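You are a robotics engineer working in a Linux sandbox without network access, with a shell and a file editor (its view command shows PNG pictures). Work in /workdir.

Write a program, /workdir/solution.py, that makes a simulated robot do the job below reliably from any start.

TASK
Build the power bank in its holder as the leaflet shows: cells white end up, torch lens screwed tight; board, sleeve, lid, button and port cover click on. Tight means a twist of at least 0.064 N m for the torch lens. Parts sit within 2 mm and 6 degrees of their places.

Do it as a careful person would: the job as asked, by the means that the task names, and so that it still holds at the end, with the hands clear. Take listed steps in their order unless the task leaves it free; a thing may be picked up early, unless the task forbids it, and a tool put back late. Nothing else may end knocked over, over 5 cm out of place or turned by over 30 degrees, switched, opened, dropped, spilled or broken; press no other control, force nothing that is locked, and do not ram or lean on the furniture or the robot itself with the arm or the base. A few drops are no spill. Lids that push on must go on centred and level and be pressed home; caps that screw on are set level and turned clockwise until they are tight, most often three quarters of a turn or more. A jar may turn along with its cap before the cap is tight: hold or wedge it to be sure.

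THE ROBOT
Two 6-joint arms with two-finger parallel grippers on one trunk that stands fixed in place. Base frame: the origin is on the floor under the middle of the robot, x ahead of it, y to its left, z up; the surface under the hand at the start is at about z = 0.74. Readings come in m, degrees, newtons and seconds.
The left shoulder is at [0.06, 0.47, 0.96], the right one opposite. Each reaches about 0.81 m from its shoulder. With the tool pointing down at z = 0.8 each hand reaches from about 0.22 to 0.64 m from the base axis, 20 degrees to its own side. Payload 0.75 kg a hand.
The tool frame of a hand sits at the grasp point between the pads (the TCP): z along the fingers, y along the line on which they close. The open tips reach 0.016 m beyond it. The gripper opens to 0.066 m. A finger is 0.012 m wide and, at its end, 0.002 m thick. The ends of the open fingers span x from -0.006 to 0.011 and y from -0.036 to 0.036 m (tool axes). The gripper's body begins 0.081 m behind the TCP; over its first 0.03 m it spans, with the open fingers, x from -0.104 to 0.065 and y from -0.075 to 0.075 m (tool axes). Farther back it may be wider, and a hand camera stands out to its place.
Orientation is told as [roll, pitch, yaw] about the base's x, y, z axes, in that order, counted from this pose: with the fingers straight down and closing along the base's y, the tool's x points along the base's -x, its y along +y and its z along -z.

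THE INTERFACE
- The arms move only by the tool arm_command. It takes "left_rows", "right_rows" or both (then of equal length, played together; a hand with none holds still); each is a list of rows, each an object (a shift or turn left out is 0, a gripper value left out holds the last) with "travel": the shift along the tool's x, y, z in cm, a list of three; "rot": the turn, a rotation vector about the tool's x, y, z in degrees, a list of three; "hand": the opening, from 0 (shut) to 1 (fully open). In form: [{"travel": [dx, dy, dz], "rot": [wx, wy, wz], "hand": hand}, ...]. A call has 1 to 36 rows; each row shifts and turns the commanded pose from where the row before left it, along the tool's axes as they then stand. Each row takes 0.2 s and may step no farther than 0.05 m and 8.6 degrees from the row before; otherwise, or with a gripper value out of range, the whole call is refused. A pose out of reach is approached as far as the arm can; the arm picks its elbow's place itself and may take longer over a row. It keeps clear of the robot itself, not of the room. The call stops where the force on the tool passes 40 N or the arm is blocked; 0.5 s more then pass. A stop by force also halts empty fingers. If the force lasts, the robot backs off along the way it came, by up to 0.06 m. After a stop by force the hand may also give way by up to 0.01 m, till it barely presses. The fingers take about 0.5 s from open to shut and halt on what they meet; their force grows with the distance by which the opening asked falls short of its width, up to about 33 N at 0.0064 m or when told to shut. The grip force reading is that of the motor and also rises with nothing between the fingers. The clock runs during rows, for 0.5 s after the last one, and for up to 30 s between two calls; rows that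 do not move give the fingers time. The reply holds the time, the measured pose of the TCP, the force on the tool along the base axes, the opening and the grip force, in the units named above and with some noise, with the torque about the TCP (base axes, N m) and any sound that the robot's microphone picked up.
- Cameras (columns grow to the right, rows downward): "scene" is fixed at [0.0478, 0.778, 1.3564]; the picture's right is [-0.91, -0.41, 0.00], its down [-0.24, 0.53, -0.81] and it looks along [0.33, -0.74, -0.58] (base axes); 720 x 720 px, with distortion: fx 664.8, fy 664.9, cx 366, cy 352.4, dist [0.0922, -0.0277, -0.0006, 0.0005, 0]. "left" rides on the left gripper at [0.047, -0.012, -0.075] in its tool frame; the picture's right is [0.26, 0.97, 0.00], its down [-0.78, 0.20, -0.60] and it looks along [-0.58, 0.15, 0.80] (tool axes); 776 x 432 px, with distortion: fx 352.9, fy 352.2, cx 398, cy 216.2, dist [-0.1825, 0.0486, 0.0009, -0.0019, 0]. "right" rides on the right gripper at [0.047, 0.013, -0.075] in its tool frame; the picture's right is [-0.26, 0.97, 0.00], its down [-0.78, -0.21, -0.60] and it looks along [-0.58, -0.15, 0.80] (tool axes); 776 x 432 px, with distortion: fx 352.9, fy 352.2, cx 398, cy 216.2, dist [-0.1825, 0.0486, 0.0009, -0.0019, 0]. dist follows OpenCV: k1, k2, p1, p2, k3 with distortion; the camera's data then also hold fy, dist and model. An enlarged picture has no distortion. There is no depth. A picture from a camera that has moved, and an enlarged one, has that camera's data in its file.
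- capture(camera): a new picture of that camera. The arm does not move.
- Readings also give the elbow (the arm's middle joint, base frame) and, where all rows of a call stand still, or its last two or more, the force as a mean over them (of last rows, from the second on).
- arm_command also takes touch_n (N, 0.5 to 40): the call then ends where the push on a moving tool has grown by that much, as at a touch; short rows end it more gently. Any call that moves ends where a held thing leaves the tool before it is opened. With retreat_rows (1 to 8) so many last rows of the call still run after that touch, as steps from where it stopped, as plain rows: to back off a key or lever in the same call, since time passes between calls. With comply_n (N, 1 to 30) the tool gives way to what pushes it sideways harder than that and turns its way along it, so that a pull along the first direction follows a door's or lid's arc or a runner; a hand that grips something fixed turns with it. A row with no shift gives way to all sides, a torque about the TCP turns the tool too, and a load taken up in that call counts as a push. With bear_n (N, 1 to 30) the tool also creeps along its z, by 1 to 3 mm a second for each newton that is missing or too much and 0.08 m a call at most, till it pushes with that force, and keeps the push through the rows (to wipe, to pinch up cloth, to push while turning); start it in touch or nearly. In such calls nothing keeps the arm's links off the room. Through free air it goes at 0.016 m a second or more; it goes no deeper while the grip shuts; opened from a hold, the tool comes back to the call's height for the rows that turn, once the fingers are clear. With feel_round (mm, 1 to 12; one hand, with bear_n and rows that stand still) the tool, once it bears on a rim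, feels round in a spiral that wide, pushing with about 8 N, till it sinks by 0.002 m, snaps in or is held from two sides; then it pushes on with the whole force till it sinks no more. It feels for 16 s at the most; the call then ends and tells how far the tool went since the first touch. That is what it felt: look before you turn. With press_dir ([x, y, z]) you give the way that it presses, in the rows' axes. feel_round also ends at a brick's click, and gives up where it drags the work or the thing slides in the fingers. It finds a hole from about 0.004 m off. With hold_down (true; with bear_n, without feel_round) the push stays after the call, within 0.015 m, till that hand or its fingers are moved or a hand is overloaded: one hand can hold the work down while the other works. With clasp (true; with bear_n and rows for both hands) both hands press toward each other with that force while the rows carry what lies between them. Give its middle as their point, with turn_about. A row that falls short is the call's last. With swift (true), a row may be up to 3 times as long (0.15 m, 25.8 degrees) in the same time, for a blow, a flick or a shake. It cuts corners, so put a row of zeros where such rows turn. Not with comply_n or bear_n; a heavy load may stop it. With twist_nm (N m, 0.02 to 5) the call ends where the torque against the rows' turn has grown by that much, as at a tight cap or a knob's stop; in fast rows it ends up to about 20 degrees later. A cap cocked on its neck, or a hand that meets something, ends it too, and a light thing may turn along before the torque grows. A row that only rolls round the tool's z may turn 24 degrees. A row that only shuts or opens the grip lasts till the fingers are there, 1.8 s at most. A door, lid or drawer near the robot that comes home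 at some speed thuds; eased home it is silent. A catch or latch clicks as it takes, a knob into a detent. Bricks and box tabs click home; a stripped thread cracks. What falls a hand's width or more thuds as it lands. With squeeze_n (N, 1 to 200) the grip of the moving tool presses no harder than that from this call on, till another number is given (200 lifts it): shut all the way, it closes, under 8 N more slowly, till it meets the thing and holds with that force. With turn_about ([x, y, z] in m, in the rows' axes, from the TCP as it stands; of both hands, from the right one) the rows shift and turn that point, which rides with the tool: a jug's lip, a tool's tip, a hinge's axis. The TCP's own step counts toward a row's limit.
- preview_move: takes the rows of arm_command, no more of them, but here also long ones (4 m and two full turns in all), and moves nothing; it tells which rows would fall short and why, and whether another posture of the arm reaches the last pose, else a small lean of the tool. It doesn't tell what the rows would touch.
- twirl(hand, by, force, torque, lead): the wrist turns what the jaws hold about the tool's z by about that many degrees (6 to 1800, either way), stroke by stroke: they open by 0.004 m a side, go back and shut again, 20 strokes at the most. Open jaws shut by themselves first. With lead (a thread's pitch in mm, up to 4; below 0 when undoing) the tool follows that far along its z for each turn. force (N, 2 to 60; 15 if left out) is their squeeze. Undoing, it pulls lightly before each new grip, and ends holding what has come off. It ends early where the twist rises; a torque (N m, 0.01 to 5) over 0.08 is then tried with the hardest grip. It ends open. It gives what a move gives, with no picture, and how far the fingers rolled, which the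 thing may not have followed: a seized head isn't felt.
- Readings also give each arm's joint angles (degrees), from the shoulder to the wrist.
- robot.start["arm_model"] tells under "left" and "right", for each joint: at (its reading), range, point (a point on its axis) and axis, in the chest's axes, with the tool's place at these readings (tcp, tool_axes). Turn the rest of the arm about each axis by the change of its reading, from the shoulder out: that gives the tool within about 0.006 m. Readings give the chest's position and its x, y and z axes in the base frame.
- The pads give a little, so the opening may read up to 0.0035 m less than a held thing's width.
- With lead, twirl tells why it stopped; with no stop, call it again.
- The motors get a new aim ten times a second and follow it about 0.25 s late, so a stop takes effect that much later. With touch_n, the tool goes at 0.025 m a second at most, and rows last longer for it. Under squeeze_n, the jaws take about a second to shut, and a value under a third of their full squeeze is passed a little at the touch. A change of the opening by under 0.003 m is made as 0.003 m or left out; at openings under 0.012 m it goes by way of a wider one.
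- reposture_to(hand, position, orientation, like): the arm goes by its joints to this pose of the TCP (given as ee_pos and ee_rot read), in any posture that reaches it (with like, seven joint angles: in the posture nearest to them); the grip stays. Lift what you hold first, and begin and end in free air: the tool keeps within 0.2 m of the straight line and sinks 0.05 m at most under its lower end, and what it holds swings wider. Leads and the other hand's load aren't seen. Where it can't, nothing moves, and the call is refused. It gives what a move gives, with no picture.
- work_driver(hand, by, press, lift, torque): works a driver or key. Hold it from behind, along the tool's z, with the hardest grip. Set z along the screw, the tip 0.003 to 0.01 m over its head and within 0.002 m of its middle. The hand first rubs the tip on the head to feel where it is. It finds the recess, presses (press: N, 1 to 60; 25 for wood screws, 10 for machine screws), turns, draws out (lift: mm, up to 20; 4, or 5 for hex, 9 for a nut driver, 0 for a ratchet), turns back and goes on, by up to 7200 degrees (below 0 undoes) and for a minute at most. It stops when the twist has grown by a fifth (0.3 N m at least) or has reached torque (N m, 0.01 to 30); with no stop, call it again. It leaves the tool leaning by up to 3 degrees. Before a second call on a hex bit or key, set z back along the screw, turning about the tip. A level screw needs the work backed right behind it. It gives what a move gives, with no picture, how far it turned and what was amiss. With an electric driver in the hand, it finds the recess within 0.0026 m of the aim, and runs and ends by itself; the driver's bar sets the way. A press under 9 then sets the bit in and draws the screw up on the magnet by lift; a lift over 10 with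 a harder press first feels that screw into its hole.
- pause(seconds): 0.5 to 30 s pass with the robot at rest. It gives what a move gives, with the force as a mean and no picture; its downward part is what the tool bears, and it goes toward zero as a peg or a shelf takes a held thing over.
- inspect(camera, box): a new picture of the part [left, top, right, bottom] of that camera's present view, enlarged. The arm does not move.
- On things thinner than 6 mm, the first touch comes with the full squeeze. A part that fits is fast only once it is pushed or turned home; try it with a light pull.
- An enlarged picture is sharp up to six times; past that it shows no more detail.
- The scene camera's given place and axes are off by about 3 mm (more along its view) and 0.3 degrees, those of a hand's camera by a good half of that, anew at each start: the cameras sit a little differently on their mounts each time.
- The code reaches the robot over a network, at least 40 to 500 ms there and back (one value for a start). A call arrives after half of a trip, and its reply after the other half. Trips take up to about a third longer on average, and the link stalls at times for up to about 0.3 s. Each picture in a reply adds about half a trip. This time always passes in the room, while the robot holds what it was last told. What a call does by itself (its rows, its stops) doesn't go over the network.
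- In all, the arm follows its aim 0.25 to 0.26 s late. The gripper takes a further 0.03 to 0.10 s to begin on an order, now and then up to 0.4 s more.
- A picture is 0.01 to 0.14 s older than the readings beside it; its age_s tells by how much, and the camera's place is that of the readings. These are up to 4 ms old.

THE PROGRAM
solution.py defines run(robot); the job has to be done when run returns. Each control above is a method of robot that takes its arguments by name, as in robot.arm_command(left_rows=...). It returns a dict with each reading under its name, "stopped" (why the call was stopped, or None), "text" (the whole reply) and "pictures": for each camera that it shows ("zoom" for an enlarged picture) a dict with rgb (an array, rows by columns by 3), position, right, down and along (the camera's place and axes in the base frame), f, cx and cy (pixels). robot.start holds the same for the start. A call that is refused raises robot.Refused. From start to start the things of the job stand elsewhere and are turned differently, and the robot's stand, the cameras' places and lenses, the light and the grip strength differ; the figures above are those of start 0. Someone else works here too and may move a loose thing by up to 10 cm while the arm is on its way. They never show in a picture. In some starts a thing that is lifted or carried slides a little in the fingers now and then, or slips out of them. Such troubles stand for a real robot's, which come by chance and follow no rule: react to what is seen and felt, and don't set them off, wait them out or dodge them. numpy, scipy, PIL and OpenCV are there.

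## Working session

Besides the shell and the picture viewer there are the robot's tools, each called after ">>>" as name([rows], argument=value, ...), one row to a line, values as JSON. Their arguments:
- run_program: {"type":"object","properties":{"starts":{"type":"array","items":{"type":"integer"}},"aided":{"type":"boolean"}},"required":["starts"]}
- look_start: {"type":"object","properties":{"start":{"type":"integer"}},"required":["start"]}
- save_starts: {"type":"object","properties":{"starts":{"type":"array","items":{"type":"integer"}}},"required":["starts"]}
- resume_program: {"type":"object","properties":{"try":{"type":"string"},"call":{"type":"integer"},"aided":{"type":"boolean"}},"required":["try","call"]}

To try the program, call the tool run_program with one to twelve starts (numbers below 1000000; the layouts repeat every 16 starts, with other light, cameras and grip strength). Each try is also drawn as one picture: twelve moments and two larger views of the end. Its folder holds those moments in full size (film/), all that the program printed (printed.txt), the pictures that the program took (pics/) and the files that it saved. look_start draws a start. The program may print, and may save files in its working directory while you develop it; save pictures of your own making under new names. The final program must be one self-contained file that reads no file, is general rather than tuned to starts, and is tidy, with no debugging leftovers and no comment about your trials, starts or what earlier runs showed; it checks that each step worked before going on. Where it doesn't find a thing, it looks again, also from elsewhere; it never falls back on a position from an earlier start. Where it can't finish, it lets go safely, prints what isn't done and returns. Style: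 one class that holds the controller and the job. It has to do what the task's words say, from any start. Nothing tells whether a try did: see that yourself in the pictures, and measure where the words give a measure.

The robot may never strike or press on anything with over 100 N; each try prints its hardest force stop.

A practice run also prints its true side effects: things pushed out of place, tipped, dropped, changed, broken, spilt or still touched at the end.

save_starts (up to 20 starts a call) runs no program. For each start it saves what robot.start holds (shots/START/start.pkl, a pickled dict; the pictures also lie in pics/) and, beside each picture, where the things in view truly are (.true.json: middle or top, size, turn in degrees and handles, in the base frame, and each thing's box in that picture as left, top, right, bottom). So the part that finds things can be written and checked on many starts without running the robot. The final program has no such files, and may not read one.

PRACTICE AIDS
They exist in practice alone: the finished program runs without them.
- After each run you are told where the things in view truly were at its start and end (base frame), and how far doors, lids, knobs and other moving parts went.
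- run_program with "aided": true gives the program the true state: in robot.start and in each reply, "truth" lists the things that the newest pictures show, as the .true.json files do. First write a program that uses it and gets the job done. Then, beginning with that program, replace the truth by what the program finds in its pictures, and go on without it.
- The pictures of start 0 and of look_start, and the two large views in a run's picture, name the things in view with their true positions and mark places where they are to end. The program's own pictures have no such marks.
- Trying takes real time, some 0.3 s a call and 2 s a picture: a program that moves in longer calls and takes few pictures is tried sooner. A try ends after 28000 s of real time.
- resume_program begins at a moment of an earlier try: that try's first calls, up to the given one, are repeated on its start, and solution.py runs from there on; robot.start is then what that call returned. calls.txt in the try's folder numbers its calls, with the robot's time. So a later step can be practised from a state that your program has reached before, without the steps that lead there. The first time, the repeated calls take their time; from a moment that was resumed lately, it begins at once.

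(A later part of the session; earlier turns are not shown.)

```bash
cd /workdir; cat dev/shapes2.py src/e_find.py
```

```text
DIM=dict(sx=144.,sy=74.,sd=5.7,sz=6.85,hz=6.2,tl=110.9,tw=47.8,tz=17.45,til=108.,tiw=45.,tfz=8.5,
 dl=107.,dw=44.,dh=24.,dd=18.9,cd=17.8,ch=64.6,cw=14.5,ct=17.7,cb=7.,bl=106.1,bw=43.1,bh=1.3,bp=11.9,bz=1.85,
 rl=99.9,rw=37.9,rh=1.6,rd=5.,rdz=1.75,rcl=23.3,rcw=11.4,rcz=9.8,rpx=34.,rpd=5.7,rpz=9.8,
 sl=106.8,sw=43.9,sh=11.3,shd=12.8,shz=9.3,srl=105.8,srw=43.4,
 vl=114.4,vw=51.4,vh=81.8,vil=111.,viw=48.,vc=3.,vfl=111.,vfw=48.,
 ll=114.3,lw=51.4,lh=16.,lbx=-38.,lbd=18.,lbz=22.,lyd=5.9,lyz=22.1,lhx=-12.,lhd=13.6,lpx=35.,lpl=24.7,lpw=16.7,lsz=3.1,
 ol=96.,ow=38.,oh=5.7,obx=-38.,obd=13.8,obz=10.,oyd=5.1,oyz=10.9,ocl=17.3,ocw=11.6,ocz=11.3,ocx=7.,oux=35.,oul=5.6,ouw=13.,ouz=14.,
 al=184.4,aw=76.2,ah=17.,ad=19.,
 nd=27.1,nh=12.,ng=20.3,kl=28.05,kw=20.2,kh=8.3,kt=3.1,ud=12.8,uh=9.)
def shapes(D):
    D=Record(**D); S={}; H=hole_places()
    screws=corners(D.sx,D.sy)
    S['holder']=[top_edge(circles(D.sd,screws,12),D.sz,BLUE),foot_edge(circles(D.sd,screws,12),D.hz,BLUE),
        top_edge(oblong(D.tl,D.tw,2),D.tz,DARK),hole_edge(oblong(D.til,D.tiw,1),D.tz,None,DARK),
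        *walls(D.tl,D.tw,5,D.tz,1.5),block(91,68,0,8),block(132,40,0,8)]
    S['deep']=[top_edge(oblong(D.dl,D.dw),D.dh,RED,BRIGHT),foot_edge(oblong(D.dl,D.dw),0,RED),marking(circles(D.dd,H),D.dh,DARK),
        flanks(0.1,2,22,RED,corners(D.dl,D.dw)),block(D.dl,D.dw,0,D.dh)]
    S['cell']=[flanks(D.cd,3,62,GREEN),foot_edge(circles(D.cd),0.5,GREEN),marking(circles(D.cw),D.ch,(1,0,0)),top_edge(circles(D.ct),D.ch-0.3,GREEN),drum(D.cd,0,D.ch)]
    S['blue']=[top_edge(oblong(D.bl,D.bw),D.bh,BLUE),foot_edge(oblong(D.bl,D.bw),0,BLUE),marking(circles(D.bp,H,gap=0.55),D.bz,(1,0,0)),block(D.bl,D.bw,0,D.bh)]
    posts=[(D.rpx,0),(-D.rpx,0)]
    S['red']=[top_edge(oblong(D.rl,D.rw),D.rh,RED),foot_edge(oblong(D.rl,D.rw),0,RED),marking(circles(D.rd,H,10),D.rdz,UNRED),
        top_edge(oblong(D.rcl,D.rcw),D.rcz,(-1,0,0)),foot_edge(oblong(D.rcl,D.rcw),D.rh,(-1,0,0)),top_edge(circles(D.rpd,posts,12),D.rpz,UNRED),
        block(D.rl,D.rw,0,D.rh),block(D.rcl,D.rcw,0,D.rcz)]+[drum(D.rpd,0,D.rpz,p) for p in posts]
    S['shallow']=[marking(circles(D.shd,H),D.shz,DARK),foot_edge(oblong(D.sl,D.sw),0,BLUE),top_edge(oblong(D.srl,D.srw,2),D.sh,BLUE),
        block(D.sl,D.sw,0,D.shz),*walls(D.srl,D.srw,0,D.sh,2.2)]
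    S['sleeve']=[top_edge(oblong(D.vl,D.vw,3),D.vh,BLUE,PALE),marking(oblong(D.vil,D.viw,2),D.vh,(0,0,-1)),foot_edge(oblong(D.vl,D.vw,3),0,BLUE),foot_edge(turned_in(oblong(D.vfl,D.vfw,2)),0,NAVY),
        flanks(2*D.vc,3,79,BLUE,corners(D.vl,D.vw,D.vc)),*walls(D.vl,D.vw,0,D.vh,1.6,D.vc)]
    S['lid']=[top_edge(oblong(D.ll,D.lw,3),D.lh,DARK,BRIGHT),foot_edge(oblong(D.ll,D.lw,3),D.lsz,DARK),
        top_edge(circles(D.lbd,[(D.lbx,0)],24),D.lbz,BRIGHT),marking(circles(D.lyd,[(D.lbx,0)],16),D.lyz,YELLOW),
        top_edge(circles(D.lhd,[(D.lhx,0)]),D.lh,DARK),top_edge(oblong(D.lpl,D.lpw,at=(D.lpx,0)),D.lh,DARK),
        block(D.ll,D.lw,D.lsz,D.lh,3),drum(D.lbd,0,D.lbz,(D.lbx,0))]
    S['board']=[top_edge(oblong(D.ol,D.ow,2),D.oh,GREEN),foot_edge(oblong(D.ol,D.ow,2),D.oh-1.6,GREEN),top_edge(circles(D.obd,[(D.obx,0)]),D.obz,RED),
        marking(circles(D.oyd,[(D.obx,0)],14),D.oyz,YELLOW),top_edge(oblong(D.ocl,D.ocw,at=(D.ocx,0)),D.ocz,RED),foot_edge(oblong(D.ocl,D.ocw,at=(D.ocx,0)),D.oh,RED),
        block(D.ol,D.ow,D.oh-1.6,D.oh,2),block(D.ocl,D.ocw,5,D.ocz,at=(D.ocx,0)),drum(D.obd,5,D.obz,(D.obx,0)),block(6,6,5,10,at=(-12,0)),
        *[p for x in(D.oux-7,D.oux+7) for p in(block(D.oul,D.ouw,5,D.ouz,at=(x,0)),top_edge(oblong(D.oul,D.ouw,at=(x,0)),D.ouz,RED))]]
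    S['rack']=[top_edge(oblong(D.al,D.aw,step=4),D.ah,BLUE,BRIGHT),foot_edge(oblong(D.al,D.aw,step=4),0,BLUE),
        marking(circles(D.ad,[(36*i,19*j) for i in range(-2,3) for j in(1,-1)],10),D.ah,DARK),block(D.al,D.aw,0,D.ah)]
    S['lens']=[marking(circles(D.ng,count=32),D.nh,EITHER),top_edge(circles(D.nd,count=40),D.nh,PALE,PALE),drum(D.nd,0,D.nh)]
    S['cover']=[top_edge(oblong(D.kl,D.kw,1,step=1),D.kh,PALE),foot_edge(oblong(D.kl,D.kw,1,step=1),D.kh-D.kt,PALE),block(D.kl,D.kw,D.kh-D.kt,D.kh,1)]
    S['button']=[top_edge(circles(D.ud,count=32),D.uh-0.5,RED),foot_edge(circles(D.ud,count=32),0,RED),flanks(D.ud,1,8,RED,step=1),drum(D.ud,0,D.uh)]
    return S
SHAPES=shapes(DIM)


# ---------------------------------------------------------------- finding things by colour

TABLE = 0.74
PLAN_STEP = 0.002
PLAN = np.stack(np.meshgrid(np.arange(0.12, 0.86, PLAN_STEP), np.arange(-0.64, 0.64, PLAN_STEP), indexing="ij"), -1)

# Log brightness, red over green and green over blue, against the table's wood, with their tolerances.
COLOURS = {
    "wood": ((-0.1, 0.0, 0.0), (0.3, 0.055, 0.075)),
    "blue": ((-0.3, -0.53, -0.78), (0.35, 0.12, 0.14)),
    "red": ((-0.3, 0.73, -0.25), (0.4, 0.2, 0.16)),
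    "orange": ((-0.4, 0.36, 0.35), (0.7, 0.14, 0.22)),
    "green": ((-0.5, -0.82, -0.08), (0.45, 0.2, 0.12)),
    "white": ((0.55, -0.24, -0.35), (0.2, 0.08, 0.08)),
    "pale": ((0.25, -0.23, -0.31), (0.25, 0.07, 0.08)),
    "grey": ((0.0, -0.28, -0.45), (0.25, 0.07, 0.09)),
    "navy": ((-1.1, -0.42, -0.65), (0.5, 0.17, 0.17)),
    "black": ((-1.1, -0.25, -0.41), (0.4, 0.1, 0.11)),
}


def wood_colour(views):
    """The log colour of the table, which fills most of the upper part of these pictures."""
    level = np.log(np.vstack([view.rgb[:140:3, ::3].reshape(-1, 3) for view in views]) + 8.0)
    wood = np.log([158, 125, 84])
    for width in (0.2, 0.1, 0.06):
        hue = np.diff(level - wood, axis=1)
        near = (np.abs(hue) < width).all(1) & (np.abs((level - wood).mean(1)) < 0.6)
        if near.any():
            wood = np.median(level[near], axis=0)
    return wood


def colour_match(view, colour):
    """For each pixel that the fingers leave free, how well it has the colour (0 to 1)."""
    if view.tones is None:
        coarse = np.stack(np.meshgrid(np.arange(2, view.size[0], 4.0), np.arange(2, view.size[1], 4.0)), -1)
        hidden = blocked(to_rays(view, coarse).reshape(-1, 3), np.zeros(3), view.screens).reshape(coarse.shape[:2])
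        level = np.log(cv2.GaussianBlur(view.rgb.astype(np.float32), (0, 0), 0.7) + 8) - view.wood
        tones = np.dstack([level.mean(-1), -np.diff(level, axis=-1)])
        tones[cv2.resize(hidden.astype(np.uint8), tuple(map(int, view.size))) > 0] = 2
        view.tones = np.clip(np.round(tones * 64) + 128, 0, 255).astype(np.uint8)
    centre, tolerance = COLOURS[colour]
    table = ((((np.arange(256)[:, None] - 128) / 64 - centre) / tolerance) ** 2).astype(np.float32)
    distance = cv2.transform(cv2.LUT(view.tones, table[None]), np.ones((1, 3), np.float32))
    return 1 / (1 + (distance / 5) ** 2)


def from_above(view, colour, height):
    """The colour's match over the plan of the table, for what lies at a height above it."""
    coarse = PLAN[1::5, 1::5] + PLAN_STEP
    pixels = project(view, np.dstack([coarse, np.full(coarse.shape[:2], TABLE + height)])).astype(np.float32)
    pixels = cv2.resize(pixels, (5 * pixels.shape[1], 5 * pixels.shape[0]))[:PLAN.shape[0], :PLAN.shape[1]]
    return cv2.remap(colour_match(view, colour), pixels, None, cv2.INTER_LINEAR, borderMode=cv2.BORDER_CONSTANT, borderValue=0)


def stencil(length, width, yaw, sign):
    """Weights over the plan's grid that count for an oblong (a disc where both sizes are equal) and against its surroundings."""
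    radius = int(np.hypot(length + 12, width + 12) * MM / PLAN_STEP / 2) + 1
    steps = np.arange(-radius, radius + 1) * PLAN_STEP / MM
    xy = np.stack(np.meshgrid(steps, steps, indexing="ij"), -1) @ rot_z(yaw)[:2, :2]
    outside = np.linalg.norm(xy, axis=-1) - length / 2 if length == width else (np.abs(xy) - (length / 2, width / 2)).max(-1)

    def within(distance):
        return np.clip(0.5 - distance * MM / PLAN_STEP, 0, 1)

    body = within(outside) - sign.hollow * within(outside + 4)
    against = [within(outside - 6) - within(outside)]
    if sign.dots:
        against.append(within(np.linalg.norm(xy[:, :, None] - hole_places(), axis=-1).min(-1) - sign.dots / 2))
        body -= against[-1]
    return (body / body.sum() - sum(0.6 * part / part.sum() for part in against)).astype(np.float32)


def patches(view, sign, most):
    """The places and turns at which a picture best shows a sign."""
    layers = [from_above(view, colour, height * MM) for colour, height, _, _ in sign.patches]
    rows, columns = np.nonzero(layers[0] > 0.5)
    if len(rows) < 5:
        return []
    box = np.s_[max(rows.min() - 40, 0):rows.max() + 40, max(columns.min() - 40, 0):columns.max() + 40]
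    yaws = [0.0] if all(length == width for _, _, length, width in sign.patches) else np.arange(0, np.pi, 10 * DEG)
    scores = np.array([np.mean([cv2.filter2D(layer[box], -1, stencil(length, width, yaw, sign), borderType=cv2.BORDER_CONSTANT)
                                for layer, (_, _, length, width) in zip(layers, sign.patches)], axis=0) for yaw in yaws])
    best, found = scores.max(0), []
    while len(found) < most and best.max() > 0.25:
        at = np.unravel_index(best.argmax(), best.shape)
        found.append(Record(score=best[at], place=PLAN[box][at], yaw=yaws[scores[(slice(None),) + at].argmax()]))
        best[np.linalg.norm(PLAN[box] - found[-1].place, axis=-1) < 0.75 * sign.patches[0][3] * MM] = 0
    return found


def sign(*patches, foot=0.0, rise=1.5, tilt=1.0, hollow=False, dots=0):
    """How a thing shows from above: (colour, height, length, width) of its patches, and how it may stand, in mm and degrees."""
    return Record(patches=patches, hollow=hollow, dots=dots, foot=TABLE + foot * MM, spread=spread_of((30, 30, rise), (tilt, tilt, 8)))


SIGNS = {
    "deep": sign(("orange", 24, 107, 44), ("orange", 0, 107, 44)),
    "blue": sign(("blue", 12, 106, 43), foot=11, rise=5),
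    "red": sign(("red", 12, 100, 38), foot=11, rise=5),
    "holder": sign(("black", 14, 111, 48), rise=0.1, tilt=0.1),
    "shallow": sign(("white", 10, 107, 44), dots=10),
    "rack": sign(("pale", 17, 184, 76), rise=0.3, tilt=0.3),
    "sleeve": sign(("navy", 79, 114, 51), ("navy", 4, 114, 51), hollow=True),
    "lid": sign(("black", 13, 114, 51)),
    "board": sign(("green", 9, 96, 38), foot=3, rise=4, tilt=3),
    "cell": sign(("white", 67, 14, 14), ("green", 45, 18, 18), ("green", 28, 18, 18), foot=2, rise=2.5, tilt=0.7),
    "lens": sign(("white", 12, 22, 22)),
    "button": sign(("red", 7, 13, 13)),
    "cover": sign(("grey", 8, 28, 20)),
}

ROOM_STEP = 0.003
ROOM = np.stack(np.meshgrid(*[np.arange(-40, 41)] * 2, np.arange(1, 40), indexing="ij"), -1) * ROOM_STEP
LYING = pose(rot_y(np.pi / 2), (-0.0325, 0, 0.009))
UPENDED = pose(rot_y(np.pi), (0, 0, 0.0646))


def pointing(axes):
    """Rotations that turn z into the given directions and keep y level."""
    level = unit(np.cross(UP, axes) + (0, 1e-9, 0))
    return np.stack([np.cross(level, axes), level, axes], -1)


def best_rod(volume):
    """The score, middle and direction of the cell that best fills what scores high in a volume over the ROOM's grid."""
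    random = np.random.default_rng(0)
    inside = np.vstack([raised(np.vstack([circles(12, count=6)[0], (0, 0)]), z) for z in np.linspace(-28, 28, 9)]) * MM
    smooth = uniform_filter(volume, 4)
    middles = ROOM.reshape(-1, 3)[np.argsort(-smooth.ravel())[:600]]
    axes = np.zeros_like(middles)
    for shift, turn in zip(np.geomspace(0.005, 0.0005, 10), np.r_[1, np.geomspace(0.3, 0.015, 9)]):
        picks = random.integers(len(middles), size=3000)
        middles, axes = middles[picks] + shift * random.normal(size=(3000, 3)), unit(axes[picks] + turn * random.normal(size=(3000, 3)))
        points = middles[:, None] + np.einsum("hij,pj->hpi", pointing(axes), inside)
        scores = map_coordinates(volume, np.moveaxis(points - ROOM[0, 0, 0], -1, 0) / ROOM_STEP, order=1, cval=-1).mean(1)
        best = np.argsort(-scores)[:60]
        middles, axes = middles[best], axes[best]
    return scores.max(), middles[0], axes[0]


def whiteness(view, where, others):
    """How much a picture shows the top of a cell as its white end; None if it doesn't show it."""
    ring = apply(where, raised(circles(11, count=12)[0], KINDS["cell"].size[2] + 0.5) * MM)
    pixels = project(view, ring)
    if unit(view.pose[:3, 3] - ring[0]) @ where[:3, 2] < 0.3 or not in_picture(view, pixels).all() or out_of_sight(view, ring, others).any():
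        return None
    return np.median((np.log(sample(view.rgb, pixels) + 8.0) - view.wood).mean(1))
```

```bash
cd /workdir; sed -n 1,300p src/f_main.py
```

```text
# ---------------------------------------------------------------- the builder

SPARE = 0.005
STIFFNESS = np.array([200, 285, 285, 69, 165, 10])
SHOULDER = np.eye(6)[1]
MOST_TRIM = np.r_[[0.004] * 3, [0.7 * DEG] * 3]
LEVEL = np.array([1, 1, 0, 0, 0, 1])
SUNK = 0.0017

# An arm's errors are its joints' offsets and twists of its base, its hand and its camera's mount.
JOINTS, BASE, DRIFT, MOUNT = (slice(6 * k, 6 * k + 6) for k in range(4))
ARM_SPREADS = (np.eye(6) * (2 * DEG) ** 2, spread_of(3, 0.4), spread_of(0.35, 0.06), spread_of((2, 2, 3), 0.25))
PICTURE_SPREAD = spread_of(0.1, 0.1)
NUDGES = (spread_of(2, 2), spread_of((7, 7, 4), (4, 4, 7)))
SLIPS = (spread_of((3, 1, 3), (3, 5, 3)), spread_of((8, 1, 8), (3, 14, 3)))
DROPS = (spread_of(3, 3), spread_of((12, 12, 8), (6, 6, 14)))
MOST_THINGS = 28
RELAY_COST = 7
LEAST_MERIT = 0.3
SURVEY = ((0.3, (0.25, 0.34, 0.43, 0.52, 0.61, 0.70)), (0.06, (0.66, 0.55, 0.45, 0.35, 0.25)))
CLEAR_SIGHT = 22 * DEG
WHITE_END = 0.15
TWIST = 0.09
SCREW_SQUEEZE = 8

# How far a part may be off its place (mm level, mm up, degrees of tilt and of turn) to be home, on its seat, or near.
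HOME, CELL_HOME, ON_SEAT, NEAR = (3, 2.6, 2.6, 3), (5, 6, 6, 180), (3, 7, 8, 7), (14, 14, 20, 20)


def reach_cost(spare):
    return np.where(spare < SPARE, np.inf, (np.maximum(0.04 - spare, 0) / 0.025) ** 2 + (np.maximum(0.012 - spare, 0) / 0.004) ** 2)


def upright_enough(heights):
    """Whether a tool points down and closes about level, by the upward parts of its x, y and z axes."""
    return (heights[..., 2] < -0.4) & (np.abs(heights[..., 1]) < 0.45)


def looseness(shoulder, q):
    """How far each joint droops under the arm's weight, and how far its friction holds it back."""
    T = forward(shoulder, q)[0]
    reach = np.linalg.norm((wrist_of(T) + 0.07 * T[:3, 2] - shoulder)[:2])
    return np.array([0, 2.2 * reach, 0.45, 0, 0, 0]) * DEG, np.array([0.07, 1.65 * reach, 0.25, 0.1, 0.12, 0.1]) * DEG


def slack_scale(slack):
    return np.r_[np.array(slack)[[0, 0, 1]] * MM, np.array(slack)[[2, 2, 3]] * DEG]


class Builder:
    """Keeps a map of the bench and of the arms' own errors, and builds the power bank by it."""

    def __init__(self, robot):
        self.robot, self.reply = robot, robot.start
        self.things = []
        self.watched = []
        self.snapped = False
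        self.failures = []
        self.fixtures = []
        self.bare = np.zeros(PLAN.shape[:2], bool)
        self.spread = np.zeros((48 + 6 * MOST_THINGS,) * 2)
        chest = pose(np.array(self.reply["chest axes"]).T, self.reply["chest position"])
        self.arms = []
        for k, name in enumerate(HANDS):
            read = read_pose(self.reply, name)
            self.arms.append(Record(
                name=name, shoulder=apply(chest, self.reply["arm_model"][name]["point"][1]), aim=read, looked_from=read,
                mount=inverse(read) @ camera_pose(self.reply["pictures"][name]), looks=0, error=np.zeros(24),
                slot=np.arange(24 * k, 24 * k + 24), trim=np.zeros(6), misses=0, wood=None, held=None, grip=None))
            for part, spread in zip((JOINTS, BASE, DRIFT, MOUNT), ARM_SPREADS):
                self.forget(self.arms[k].slot[part], spread)

    def call(self, control, **arguments):
        self.reply = getattr(self.robot, control)(**arguments)
        self.snapped |= "snap" in self.reply["text"]
        return self.reply

    # ------------------------------------------------------------ the map

    def forget(self, slot, spread):
        self.spread[slot, :] = self.spread[:, slot] = 0
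        self.spread[np.ix_(slot, slot)] = spread

    def loosen(self, thing, spread):
        self.spread[np.ix_(thing.slot, thing.slot)] += spread

    def add_thing(self, kind, where, spread):
        first = min(set(range(48, len(self.spread), 6)) - {thing.slot[0] for thing in self.things})
        thing = Record(kind=kind, shape=SHAPES[kind], pose=where, slot=np.arange(first, first + 6), in_hand=None,
                       built=False, seen=None)
        self.things.append(thing)
        self.forget(thing.slot, spread)
        return thing

    def remove(self, thing):
        self.things = [other for other in self.things if other is not thing]

    def all_of(self, kind):
        return [thing for thing in self.things if thing.kind == kind]

    def reading(self, arm):
        return read_pose(self.reply, arm.name)

    def base_error(self, arm):
        return nudged(pose(None, arm.shoulder), arm.error[BASE]) @ pose(None, -arm.shoulder)

    def tool(self, arm, read=None):
        """Where the tool truly is at a reading, by default the latest."""
        q = joints_for(arm.shoulder, self.reading(arm) if read is None else read) + arm.error[JOINTS]
        return nudged(self.base_error(arm) @ forward(arm.shoulder, q)[0], arm.error[DRIFT])

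    def joints_at(self, arm, T):
        """The joint readings at which the tool truly is at T."""
        return joints_for(arm.shoulder, inverse(self.base_error(arm)) @ nudged(T, -arm.error[DRIFT])) - arm.error[JOINTS]

    def spare(self, arm, T):
        """The reach that is left with the tool truly at T."""
        read = forward(arm.shoulder, self.joints_at(arm, T))[0]
        return min(spare_reach(arm.shoulder, wrist_of(read)), spare_reach(arm.shoulder, wrist_of(T)) + 0.005)

    def in_reach(self, arm, T):
        """T, drawn in toward the shoulder as far as need be."""
        T = drawn_in(arm.shoulder, T)
        return drawn_in(arm.shoulder, T, SPARE + spare_reach(arm.shoulder, wrist_of(T)) - self.spare(arm, T))

    def solids(self, leave_out=(), near=None, within=0.0):
        return [solid for thing in self.things if not any(thing is other for other in leave_out)
                and (near is None or np.linalg.norm((thing.pose[:3, 3] - near)[:2]) < within + KINDS[thing.kind].size[0] * MM / 2)
                for solid in placed_solids(thing)]

    def place_view(self, view):
        arm = view.arm
        view.tool = self.tool(arm, view.read)
        view.pose = view.tool @ nudged(arm.mount, arm.error[MOUNT])
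        if arm.held:
            arm.held.pose = view.tool @ arm.held.in_hand

    def relative_motion(self, view, thing):
        """How a thing moves against a camera with each number of the map."""
        arm, at, A = view.arm, thing.pose[:3, 3], np.zeros((6, len(self.spread)))
        A[:, arm.slot[MOUNT]] = -lever(view.pose[:3, 3], at) @ turned_axes(view.tool)
        if thing is arm.held:
            A[:, thing.slot] = turned_axes(view.tool)
        else:
            A[:, thing.slot] = np.eye(6)
            A[:, arm.slot[JOINTS]] = -jacobian(arm.shoulder, joints_for(arm.shoulder, view.read) + arm.error[JOINTS], at)
            A[:, arm.slot[BASE]] = -lever(arm.shoulder, at)
            A[:, arm.slot[DRIFT]] = -lever(view.tool[:3, 3], at)
        return A

    def learn(self, found):
        """Carries what a picture showed about one thing over to the whole map."""
        gain = self.spread @ found.motion.T @ np.linalg.inv(found.before)
        self.spread -= gain @ (found.before - found.spread) @ gain.T
        self.spread = (self.spread + self.spread.T) / 2
        change = gain @ found.twist
        for arm in self.arms:
            arm.error += change[arm.slot]
        for thing in self.things:
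            if thing.in_hand is None:
                thing.pose = nudged(thing.pose, change[thing.slot])
            else:
                thing.in_hand = nudged(thing.in_hand, change[thing.slot])

    def examine(self, view, thing, search=None, doubt=np.zeros((6, 6))):
        """Fits a thing to a picture near where the map has it, searching as widely as the map is unsure."""
        A = self.relative_motion(view, thing)
        spread = A @ self.spread @ A.T + A[:, thing.slot] @ doubt @ A[:, thing.slot].T + PICTURE_SPREAD
        middle = (view.pose[:3, 3] + thing.pose[:3, 3]) / 2
        others = self.solids([thing], middle, np.linalg.norm((middle - thing.pose[:3, 3])[:2]) + 0.06)
        found = max((fit(view, Record(shape=thing.shape, pose=guess), others, thing.pose, spread)
                     for guess in rough_fits(view, thing, others, spread if search is None else search)),
                    key=lambda f: f.share * f.count ** 0.2 * np.exp(-0.01 * f.surprise))
        found.motion, found.before, found.doubt = A, spread, doubt
        width = np.sqrt(np.trace(spread[:3, :3])) if search is None else 0
        if width > WIDE_SEARCH:
            found.good = found.share > (0.9 if width > 2.5 * WIDE_SEARCH else 0.8) and found.count > max(20, 0.5 * found.whole)
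        else:
            found.good = found.share > 0.55 and found.count * found.share >= 10
        found.good &= found.surprise < 60 and all(np.linalg.norm(middle_of(other.kind, other.pose) - middle_of(thing.kind, found.pose)) > 0.011
                                                  for other in self.all_of(thing.kind) if other is not thing)
        return found

    def match(self, view, thing, watched=False):
        """Looks for a thing near where the map has it, farther off if it is watched, and learns from it if it is there."""
        if not in_picture(view, project(view, apply(thing.pose, hull_points(thing.kind)))).any():
            return None
        found = self.examine(view, thing)
        for doubt in SLIPS if thing is view.arm.held else NUDGES:
            if (found.good and found.surprise < 18 and found.share > 0.85 * watched) or not (found.good or watched):
                break
            again = self.examine(view, thing, doubt=doubt)
            if again.good and (not found.good or found.surprise >= 18 or again.share > found.share + 0.08):
                found = again
        if found.good:
            self.loosen(thing, found.doubt)
            self.learn(found)
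            self.place_view(view)
        return found

    def turn_to(self, view):
        """Makes a picture the one that the map learns from; the hand's drift differs from place to place."""
        arm = view.arm
        way = difference(view.read, arm.looked_from)
        kept, drift = np.exp(-0.05 - np.linalg.norm(way[:3]) / 0.15 - np.linalg.norm(way[3:])), arm.slot[DRIFT]
        arm.looked_from = view.read
        arm.error[DRIFT] *= kept
        self.spread[drift, :] *= kept
        self.spread[:, drift] *= kept
        self.spread[np.ix_(drift, drift)] += (1 - kept ** 2) * ARM_SPREADS[2]
        self.place_view(view)

    def picture(self, arm):
        picture = self.robot.capture(camera=arm.name)["pictures"][arm.name]
        arm.looks += 1
        arm.mount = nudged(arm.mount, difference(inverse(self.reading(arm)) @ camera_pose(picture), arm.mount) / arm.looks)
        view = make_view(picture, finger_screens(self.reply[arm.name + "_width"], nudged(arm.mount, arm.error[MOUNT])))
        view.arm, view.read, view.wood = arm, camera_pose(picture) @ inverse(arm.mount), arm.wood
        self.turn_to(view)
        return view

    def look(self, arm):
        """Takes a picture and brings the map into line with it."""
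        view = self.picture(arm)
        if arm.held:
            self.loosen(arm.held, spread_of((1, 0.3, 1.5), (0.5, 2, 0.5)))
        for thing in sorted(self.things, key=lambda t: -KINDS[t.kind].size[0] / np.linalg.norm(t.pose[:3, 3] - view.pose[:3, 3])):
            thing.seen = self.match(view, thing, any(thing is other for other in self.watched))
        if arm.wood is not None:
            self.chart(view)
        return view

    # ------------------------------------------------------------ finding

    def sightings(self, view, kind):
        """The things of a kind that a picture shows standing on the table and the map hasn't."""
        self.place_view(view)
        sightings = []
        for patch in patches(view, SIGNS[kind], {"cell": 12, "rack": 8}.get(kind, 3)):
            for flip in (0, np.pi) if KINDS[kind].turns == 1 else (0,):
                guess = flat_pose(*patch.place, SIGNS[kind].foot, patch.yaw + flip)
                if self.taken(kind, guess):
                    continue
                thing = self.add_thing(kind, guess, SIGNS[kind].spread)
                found = self.examine(view, thing, spread_of((4, 4, 0.1), (0.1, 0.1, 1 if KINDS[kind].turns == ROUND else 4)))
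                self.remove(thing)
                merit = found.share ** 2 * found.count / (found.count + 0.3 * found.whole) * (0.5 + 0.6 * patch.score)
                if found.share > 0.7 and found.surprise < 20 and found.count > max(25, 0.45 * found.whole) and merit > LEAST_MERIT:
                    sightings.append(Record(view=view, place=inverse(view.pose) @ found.pose, merit=merit))
        return sightings

    def taken(self, kind, where):
        middle = middle_of(kind, where)
        return clearance(middle[None], self.fixtures) < 0 or any(
            (np.abs(apply(inverse(thing.pose), middle)[:2]) < np.array(KINDS[thing.kind].size[:2]) * MM / 2 + 0.003).all()
            for thing in self.things if thing.in_hand is None and (thing.kind, kind) != ("rack", "cell") and not fallen(thing))

    def discover(self, views, kind):
        """Adds to the map what these pictures show best of a kind, till it has as many as there are; tells whether it found any."""
        missing = self.missing(kind)
        for sighting in sorted([each for view in views for each in self.sightings(view, kind)], key=lambda s: -s.merit):
            self.turn_to(sighting.view)
            seen = sighting.view.pose @ sighting.place
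            where = flat_pose(*seen[:2, 3], SIGNS[kind].foot, yaw_of(seen))
            if self.missing(kind) and not self.taken(kind, where):
                self.adopt(kind, where, SIGNS[kind].spread, sighting.view, views, spread_of(1, 0.5))
        return self.missing(kind) < missing

    def adopt(self, kind, where, spread, view, views, search=None):
        """Enters a thing in the map if a picture shows it near a pose and the other pictures don't speak against it."""
        self.turn_to(view)
        before = self.spread.copy(), [arm.error.copy() for arm in self.arms], [(thing.pose, thing.in_hand) for thing in self.things]
        thing = self.add_thing(kind, where, spread)
        found = self.examine(view, thing, search)
        votes = [found.good]
        if found.good:
            self.learn(found)
            for other in sorted(views, key=lambda v: (v.arm is not view.arm, np.linalg.norm(difference(v.read, view.read))))[1:]:
                self.turn_to(other)
                found = self.match(other, thing)
                if found and found.count > 0.6 * found.whole:
                    votes.append(found.share > 0.6)
        if np.mean(votes) < 0.55:
            self.remove(thing)
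            self.spread = before[0]
            for arm, error in zip(self.arms, before[1]):
                arm.error = error
            for other, poses in zip(self.things, before[2]):
                other.pose, other.in_hand = poses
            return False
        if kind == "holder":
            self.fixtures = fixtures_round(thing.pose)
        return True

    def missing(self, kind):
        return (10 if kind == "cell" else 1) - len(self.all_of(kind))

    def vantage(self, arm, eye, target, above_axis=CLEAR_SIGHT):
```

```bash
cd /workdir; sed -n 300,560p src/f_main.py
```

```text
    def vantage(self, arm, eye, target, above_axis=CLEAR_SIGHT):
        """The tool's pose at which the camera sees a target from a place, clear of the fingers."""
        sight = unit(np.subtract(target, eye))
        right = unit(np.cross((1, 0, 0), sight))
        camera = pose(np.c_[right, np.cross(sight, right), sight] @ rot_x(-above_axis), eye)
        return camera @ inverse(arm.mount)

    def view_from(self, arm, goal):
        if min(goal[2, 3], self.tool(arm)[2, 3]) > TABLE + 0.2:
            self.slide(arm, goal, 0.03, opening=FULL_OPENING)
        else:
            self.travel(arm, goal, FULL_OPENING)
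        return self.look(arm)

    def survey(self, kinds, offset=0.0):
        """Looks over the whole bench with both hands' cameras."""
        views = []
        for arm in self.arms:
            self.make_room(arm)
            side = np.sign(arm.shoulder[1])
            goals = [self.vantage(arm, (0.22 + 0.3 * (x - 0.24), side * (y + offset), 1.09), (x + offset, side * (y + offset), TABLE))
                     for y, xs in SURVEY for x in xs]
            own = [self.view_from(arm, self.in_reach(arm, goal)) for goal in goals]
            arm.wood = wood_colour(own) if arm.wood is None else arm.wood
            for view in own:
                view.wood = arm.wood
            views += own
        for kind in kinds:
            self.discover(views, kind)
        for view in views:
            self.place_view(view)
            self.chart(view)
        return views

    def chart(self, view):
        """Notes where a picture shows the bare table."""
        self.bare |= from_above(view, "wood", 0) > 0.6

    def look_round(self, place):
        """Pictures of a place from as far apart as the nearer arm can take them."""
        arm = min(self.arms, key=lambda a: np.linalg.norm(a.shoulder - place))
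        self.make_room(arm)
        solids = self.solids() + self.fixtures
        stands = []
        for zenith in np.array([45, 30, 15]) * DEG:
            for azimuth in np.arange(12) * 30 * DEG:
                side = rot_z(azimuth) @ rot_y(zenith) @ UP
                T = self.vantage(arm, place + side * 0.25 / np.cos(zenith) ** 0.5, place, 15 * DEG)
                if self.stance_cost(arm, T, FULL_OPENING, solids, 0) < np.inf and self.gaps(T, FULL_OPENING, solids).min() > 5:
                    stands.append((side, T))
        chosen = stands[:1]
        while len(chosen) < min(5, len(stands)):
            chosen.append(min(stands, key=lambda stand: max(stand[0] @ side for side, _ in chosen)))
        return [self.view_from(arm, T) for _, T in sorted(chosen, key=lambda stand: stand[0][1])]

    def stray_green(self, views, points):
        """How far the pictures agree (-1 to 1) that something green, which the map hasn't, is at each point."""
        solids = self.solids()
        green = [solid for thing in self.things if thing.kind in ("cell", "board") for solid in placed_solids(thing, 1.5 * MM)]
        votes, voters = np.zeros(len(points)), np.ones(len(points))
        for view in views:
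            self.place_view(view)
            eye, pixels = view.pose[:3, 3], project(view, points)
            rows = np.flatnonzero(in_picture(view, pixels))
            rows = rows[~out_of_sight(view, points[rows], solids) & ~blocked(2 * points[rows] - eye, eye, green)]
            votes[rows] += 2 * sample(colour_match(view, "green"), pixels[rows]) - 1
            voters[rows] += 1
        return votes / voters

    def discover_fallen(self, views, near):
        """Adds to the map a cell that lies or leans near a place; tells whether there is one."""
        origin = np.r_[near[:2], TABLE]
        score, middle, axis = best_rod(self.stray_green(views, ROOM.reshape(-1, 3) + origin).reshape(ROOM.shape[:3]))
        ends = [pose(pointing(way), origin + middle) @ pose(None, (0, 0, -0.0325)) for way in (axis, -axis)]
        if score < 0.15 or not any(self.adopt("cell", end, spread_of(4, 7), view, views) for view in views for end in ends):
            return False
        cell = self.things[-1]
        ends, others = (cell.pose, cell.pose @ UPENDED), self.solids([cell])
        for view in views:
            self.place_view(view)
        signs = [[white - WHITE_END for view in views if (white := whiteness(view, end, others)) is not None] for end in ends]
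        cell.pose = ends[np.argmax([max(each, default=0.05 * end[2, 2]) for each, end in zip(signs, ends)])]
        self.forget(cell.slot, spread_of(2.5, 3))
        return True

    def search_round(self, kind, near):
        """Looks for a thing that the map hasn't round a pose; tells whether it was found."""
        views = self.look_round(middle_of(kind, near))
        return (self.discover(views, kind) or (kind == "cell" and self.discover_fallen(views, near[:3, 3]))
                or any(self.adopt(kind, near, spread, view, views) for spread in DROPS for view in views))

    def search(self, kind, near=None):
        """Finds a thing that the map hasn't: round a pose first, then all over the bench."""
        missing = self.missing(kind)
        if near is not None and self.search_round(kind, near):
            return
        for offset in (0.04, -0.04):
            views = self.survey([kind], offset)
            if kind == "cell" and self.missing(kind) == missing:
                places = PLAN[::2, ::2]
                green = [self.stray_green(views, raised(places.reshape(-1, 2), TABLE + z)) for z in (0.009, 0.026)]
                best = uniform_filter(np.max(green, axis=0).reshape(places.shape[:2]), 5).argmax()
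                self.search_round(kind, flat_pose(*places.reshape(-1, 2)[best], TABLE))
            if self.missing(kind) < missing:
                return
        raise LookupError(f"the {kind} is nowhere to be seen")

    # ------------------------------------------------------------ moving

    def send(self, arm, aims, opening=None, **options):
        """Commands the arm through poses as it reads them; tells whether it was stopped."""
        steps = [arm.aim]
        for T in aims:
            steps += between(steps[-1], drawn_in(arm.shoulder, T), 0.045, 8 * DEG)
        stopped = False
        for first in range(1, len(steps), 36):
            rows = []
            for T in steps[first:first + 36]:
                step, arm.aim = inverse(arm.aim) @ T, T
                rows.append({"travel": (100 * step[:3, 3]).tolist(), "rot": (rotation_vector(step[:3, :3]) / DEG).tolist()})
            if opening is not None:
                rows[0]["hand"] = float(np.clip(opening / FULL_OPENING, 0, 1))
            if self.call("arm_command", **{arm.name + "_rows": rows}, **options)["stopped"]:
                stopped = True
                self.anchor(arm)
                break
        if arm.held:
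            arm.held.pose = self.tool(arm) @ arm.held.in_hand
            if opening is None and self.reply[arm.name + "_width"] < arm.grip.width - 0.005:
                raise RuntimeError(f"the {self.detach(arm).kind} left the fingers")
        return stopped

    def joints(self, arm):
        return joints_for(arm.shoulder, self.reading(arm))

    def aim_for(self, arm, q, drive=0.0):
        """The command that brings the joints to q, each driven against its friction one way or the other (-1 to 1)."""
        droop, friction = looseness(arm.shoulder, q)
        return nudged(forward(arm.shoulder, q + drive * friction - droop)[0], arm.trim)

    def anchor(self, arm):
        """Sets the arm's command, which some controls leave unknown, to where the arm stands."""
        arm.aim = drawn_in(arm.shoulder, self.aim_for(arm, self.joints(arm)))
        try:
            self.call("reposture_to", hand=arm.name, position=arm.aim[:3, 3].tolist(), orientation=read_angles(arm.aim),
                      like=self.reply[arm.name + "_joint angles"])
        except self.robot.Refused:
            arm.aim = self.reading(arm)

    def follow(self, arm, path, opening=None, **options):
        """Moves the tool along true poses, leading each joint by what its friction holds it back."""
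        q, drive, aims = self.joints(arm), np.zeros(6), []
        for T in path:
            step = self.joints_at(arm, T) - q
            q = q + step
            drive = np.clip(drive + 8 * step / looseness(arm.shoulder, q)[1], -1, 1)
            aims.append(self.aim_for(arm, q, drive))
        return self.send(arm, aims + aims[-1:], opening, **options)

    def slide(self, arm, goal, step=0.012, **options):
        return self.follow(arm, between(self.tool(arm), goal, step, 5 * DEG), **options)

    def miss(self, arm, goal, point):
        """The twist from the tool to its goal, told about a point in the tool's axes."""
        return difference(goal @ pose(None, point), self.tool(arm) @ pose(None, point))

    def tap(self, arm, goal, point, depth=0.0, lift=0.005):
        """Comes down on a pose, or so much past it, by the shoulder alone, which repeats far better than a move of all joints."""
        q = self.joints_at(arm, goal)
        rate = jacobian(arm.shoulder, q, apply(goal, point))[2, 1]
        high, low = (q + SHOULDER * height / rate for height in (lift, -depth))
        self.send(arm, [self.aim_for(arm, high, -SHOULDER)] * 2
                  + [self.aim_for(arm, low + share * (high - low), SHOULDER) for share in (1, 0.5, 0, 0)])

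    def correct(self, arm, miss, point):
        """Makes later commands at this place allow for a part of a miss; the rest is chance."""
        tool = self.tool(arm)
        arm.misses += 1
        arm.trim = np.clip(arm.trim + max(1 / (arm.misses + 0.8), 0.3) * lever(apply(tool, point), tool[:3, 3]) @ miss, -MOST_TRIM, MOST_TRIM)

    def steer(self, arm, goal, slack, point=TIP_MIDDLE, tries=6):
        """Brings the tool to its goal in free air, within the slack (mm level, mm up, degrees of tilt and of turn)."""
        for _ in range(tries):
            self.tap(arm, goal, point)
            miss = self.miss(arm, goal, point)
            self.correct(arm, miss, point)
            if np.abs(miss / slack_scale(slack)).max() < 1:
                return True
        return False

    def outline_points(self, arm, opening):
        points = [finger_points(opening), BODY_POINTS]
        if arm.held:
            points.append(apply(arm.held.in_hand, hull_points(arm.held.kind)))
        return np.vstack(points)

    def way(self, arm, start, goal, pull=0.0):
        """Poses on the straight line to a goal, turning as the joints do; pull bows the line toward the robot."""
        a, b = (joints_for(arm.shoulder, T) for T in (start, goal))
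        count = int(max(np.abs(b - a).sum() / (9 * DEG), np.linalg.norm(difference(start, goal)[:3]) / 0.03)) + 1
        return [self.in_reach(arm, pose(forward(arm.shoulder, a + share * (b - a))[0][:3, :3],
                                        (1 - share) * start[:3, 3] + share * goal[:3, 3] - (pull * np.sin(np.pi * share), 0, 0)))
                for share in np.linspace(0, 1, count + 1)]

    def route(self, arm, goal):
        """A way to the goal that goes up, across above everything, and down."""
        start = self.tool(arm)
        points = self.outline_points(arm, FULL_OPENING)
        solids = self.solids([arm.held]) + self.fixtures
        best = (-np.inf, None)
        for rise in np.arange(0, 0.16, 0.02):
            for pull in (0, 0.05):
                ends = []
                for T in (start, goal):
                    height = max(start[2, 3], goal[2, 3], TABLE + 0.085 - (apply(T, points)[:, 2].min() - T[2, 3])) + rise
                    ends.append(self.in_reach(arm, shifted(T, (0, 0, height - T[2, 3]))))
                across = self.way(arm, *ends, pull)
                swept = np.vstack([apply(T, points) for T in across])
                margin = min(clearance(swept, solids), swept[:, 2].min() - TABLE - 0.05)
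                if margin > best[0] + 0.002:
                    best = (margin, across)
                if best[0] > 0.02:
                    break
            if best[0] > 0.02:
                break
        across = best[1]
        return between(start, across[0], 0.025, 8 * DEG) + across + across[-1:] + between(across[-1], goal, 0.02, 8 * DEG)

    def travel(self, arm, goal, opening=None):
        arm.trim, arm.misses = np.zeros(6), 0
        return self.follow(arm, self.route(arm, goal), opening)

    def park(self, arm):
        side = np.sign(arm.shoulder[1])
        rest = pose(rot_z(-side * 30 * DEG) @ DOWN, arm.shoulder + (0.26, -side * 0.06, 0.03))
        if np.linalg.norm(difference(rest, self.tool(arm))[:3]) > 0.03:
            self.travel(arm, rest)

    def make_room(self, arm):
        for other in self.arms:
            if other is not arm:
                self.park(other)

    def set_fingers(self, arm, opening, **options):
        return self.send(arm, [arm.aim] * 3, opening, **options)

    def rise(self, arm, height, step=0.012):
        self.slide(arm, self.in_reach(arm, shifted(self.tool(arm), height * UP)), step)
```

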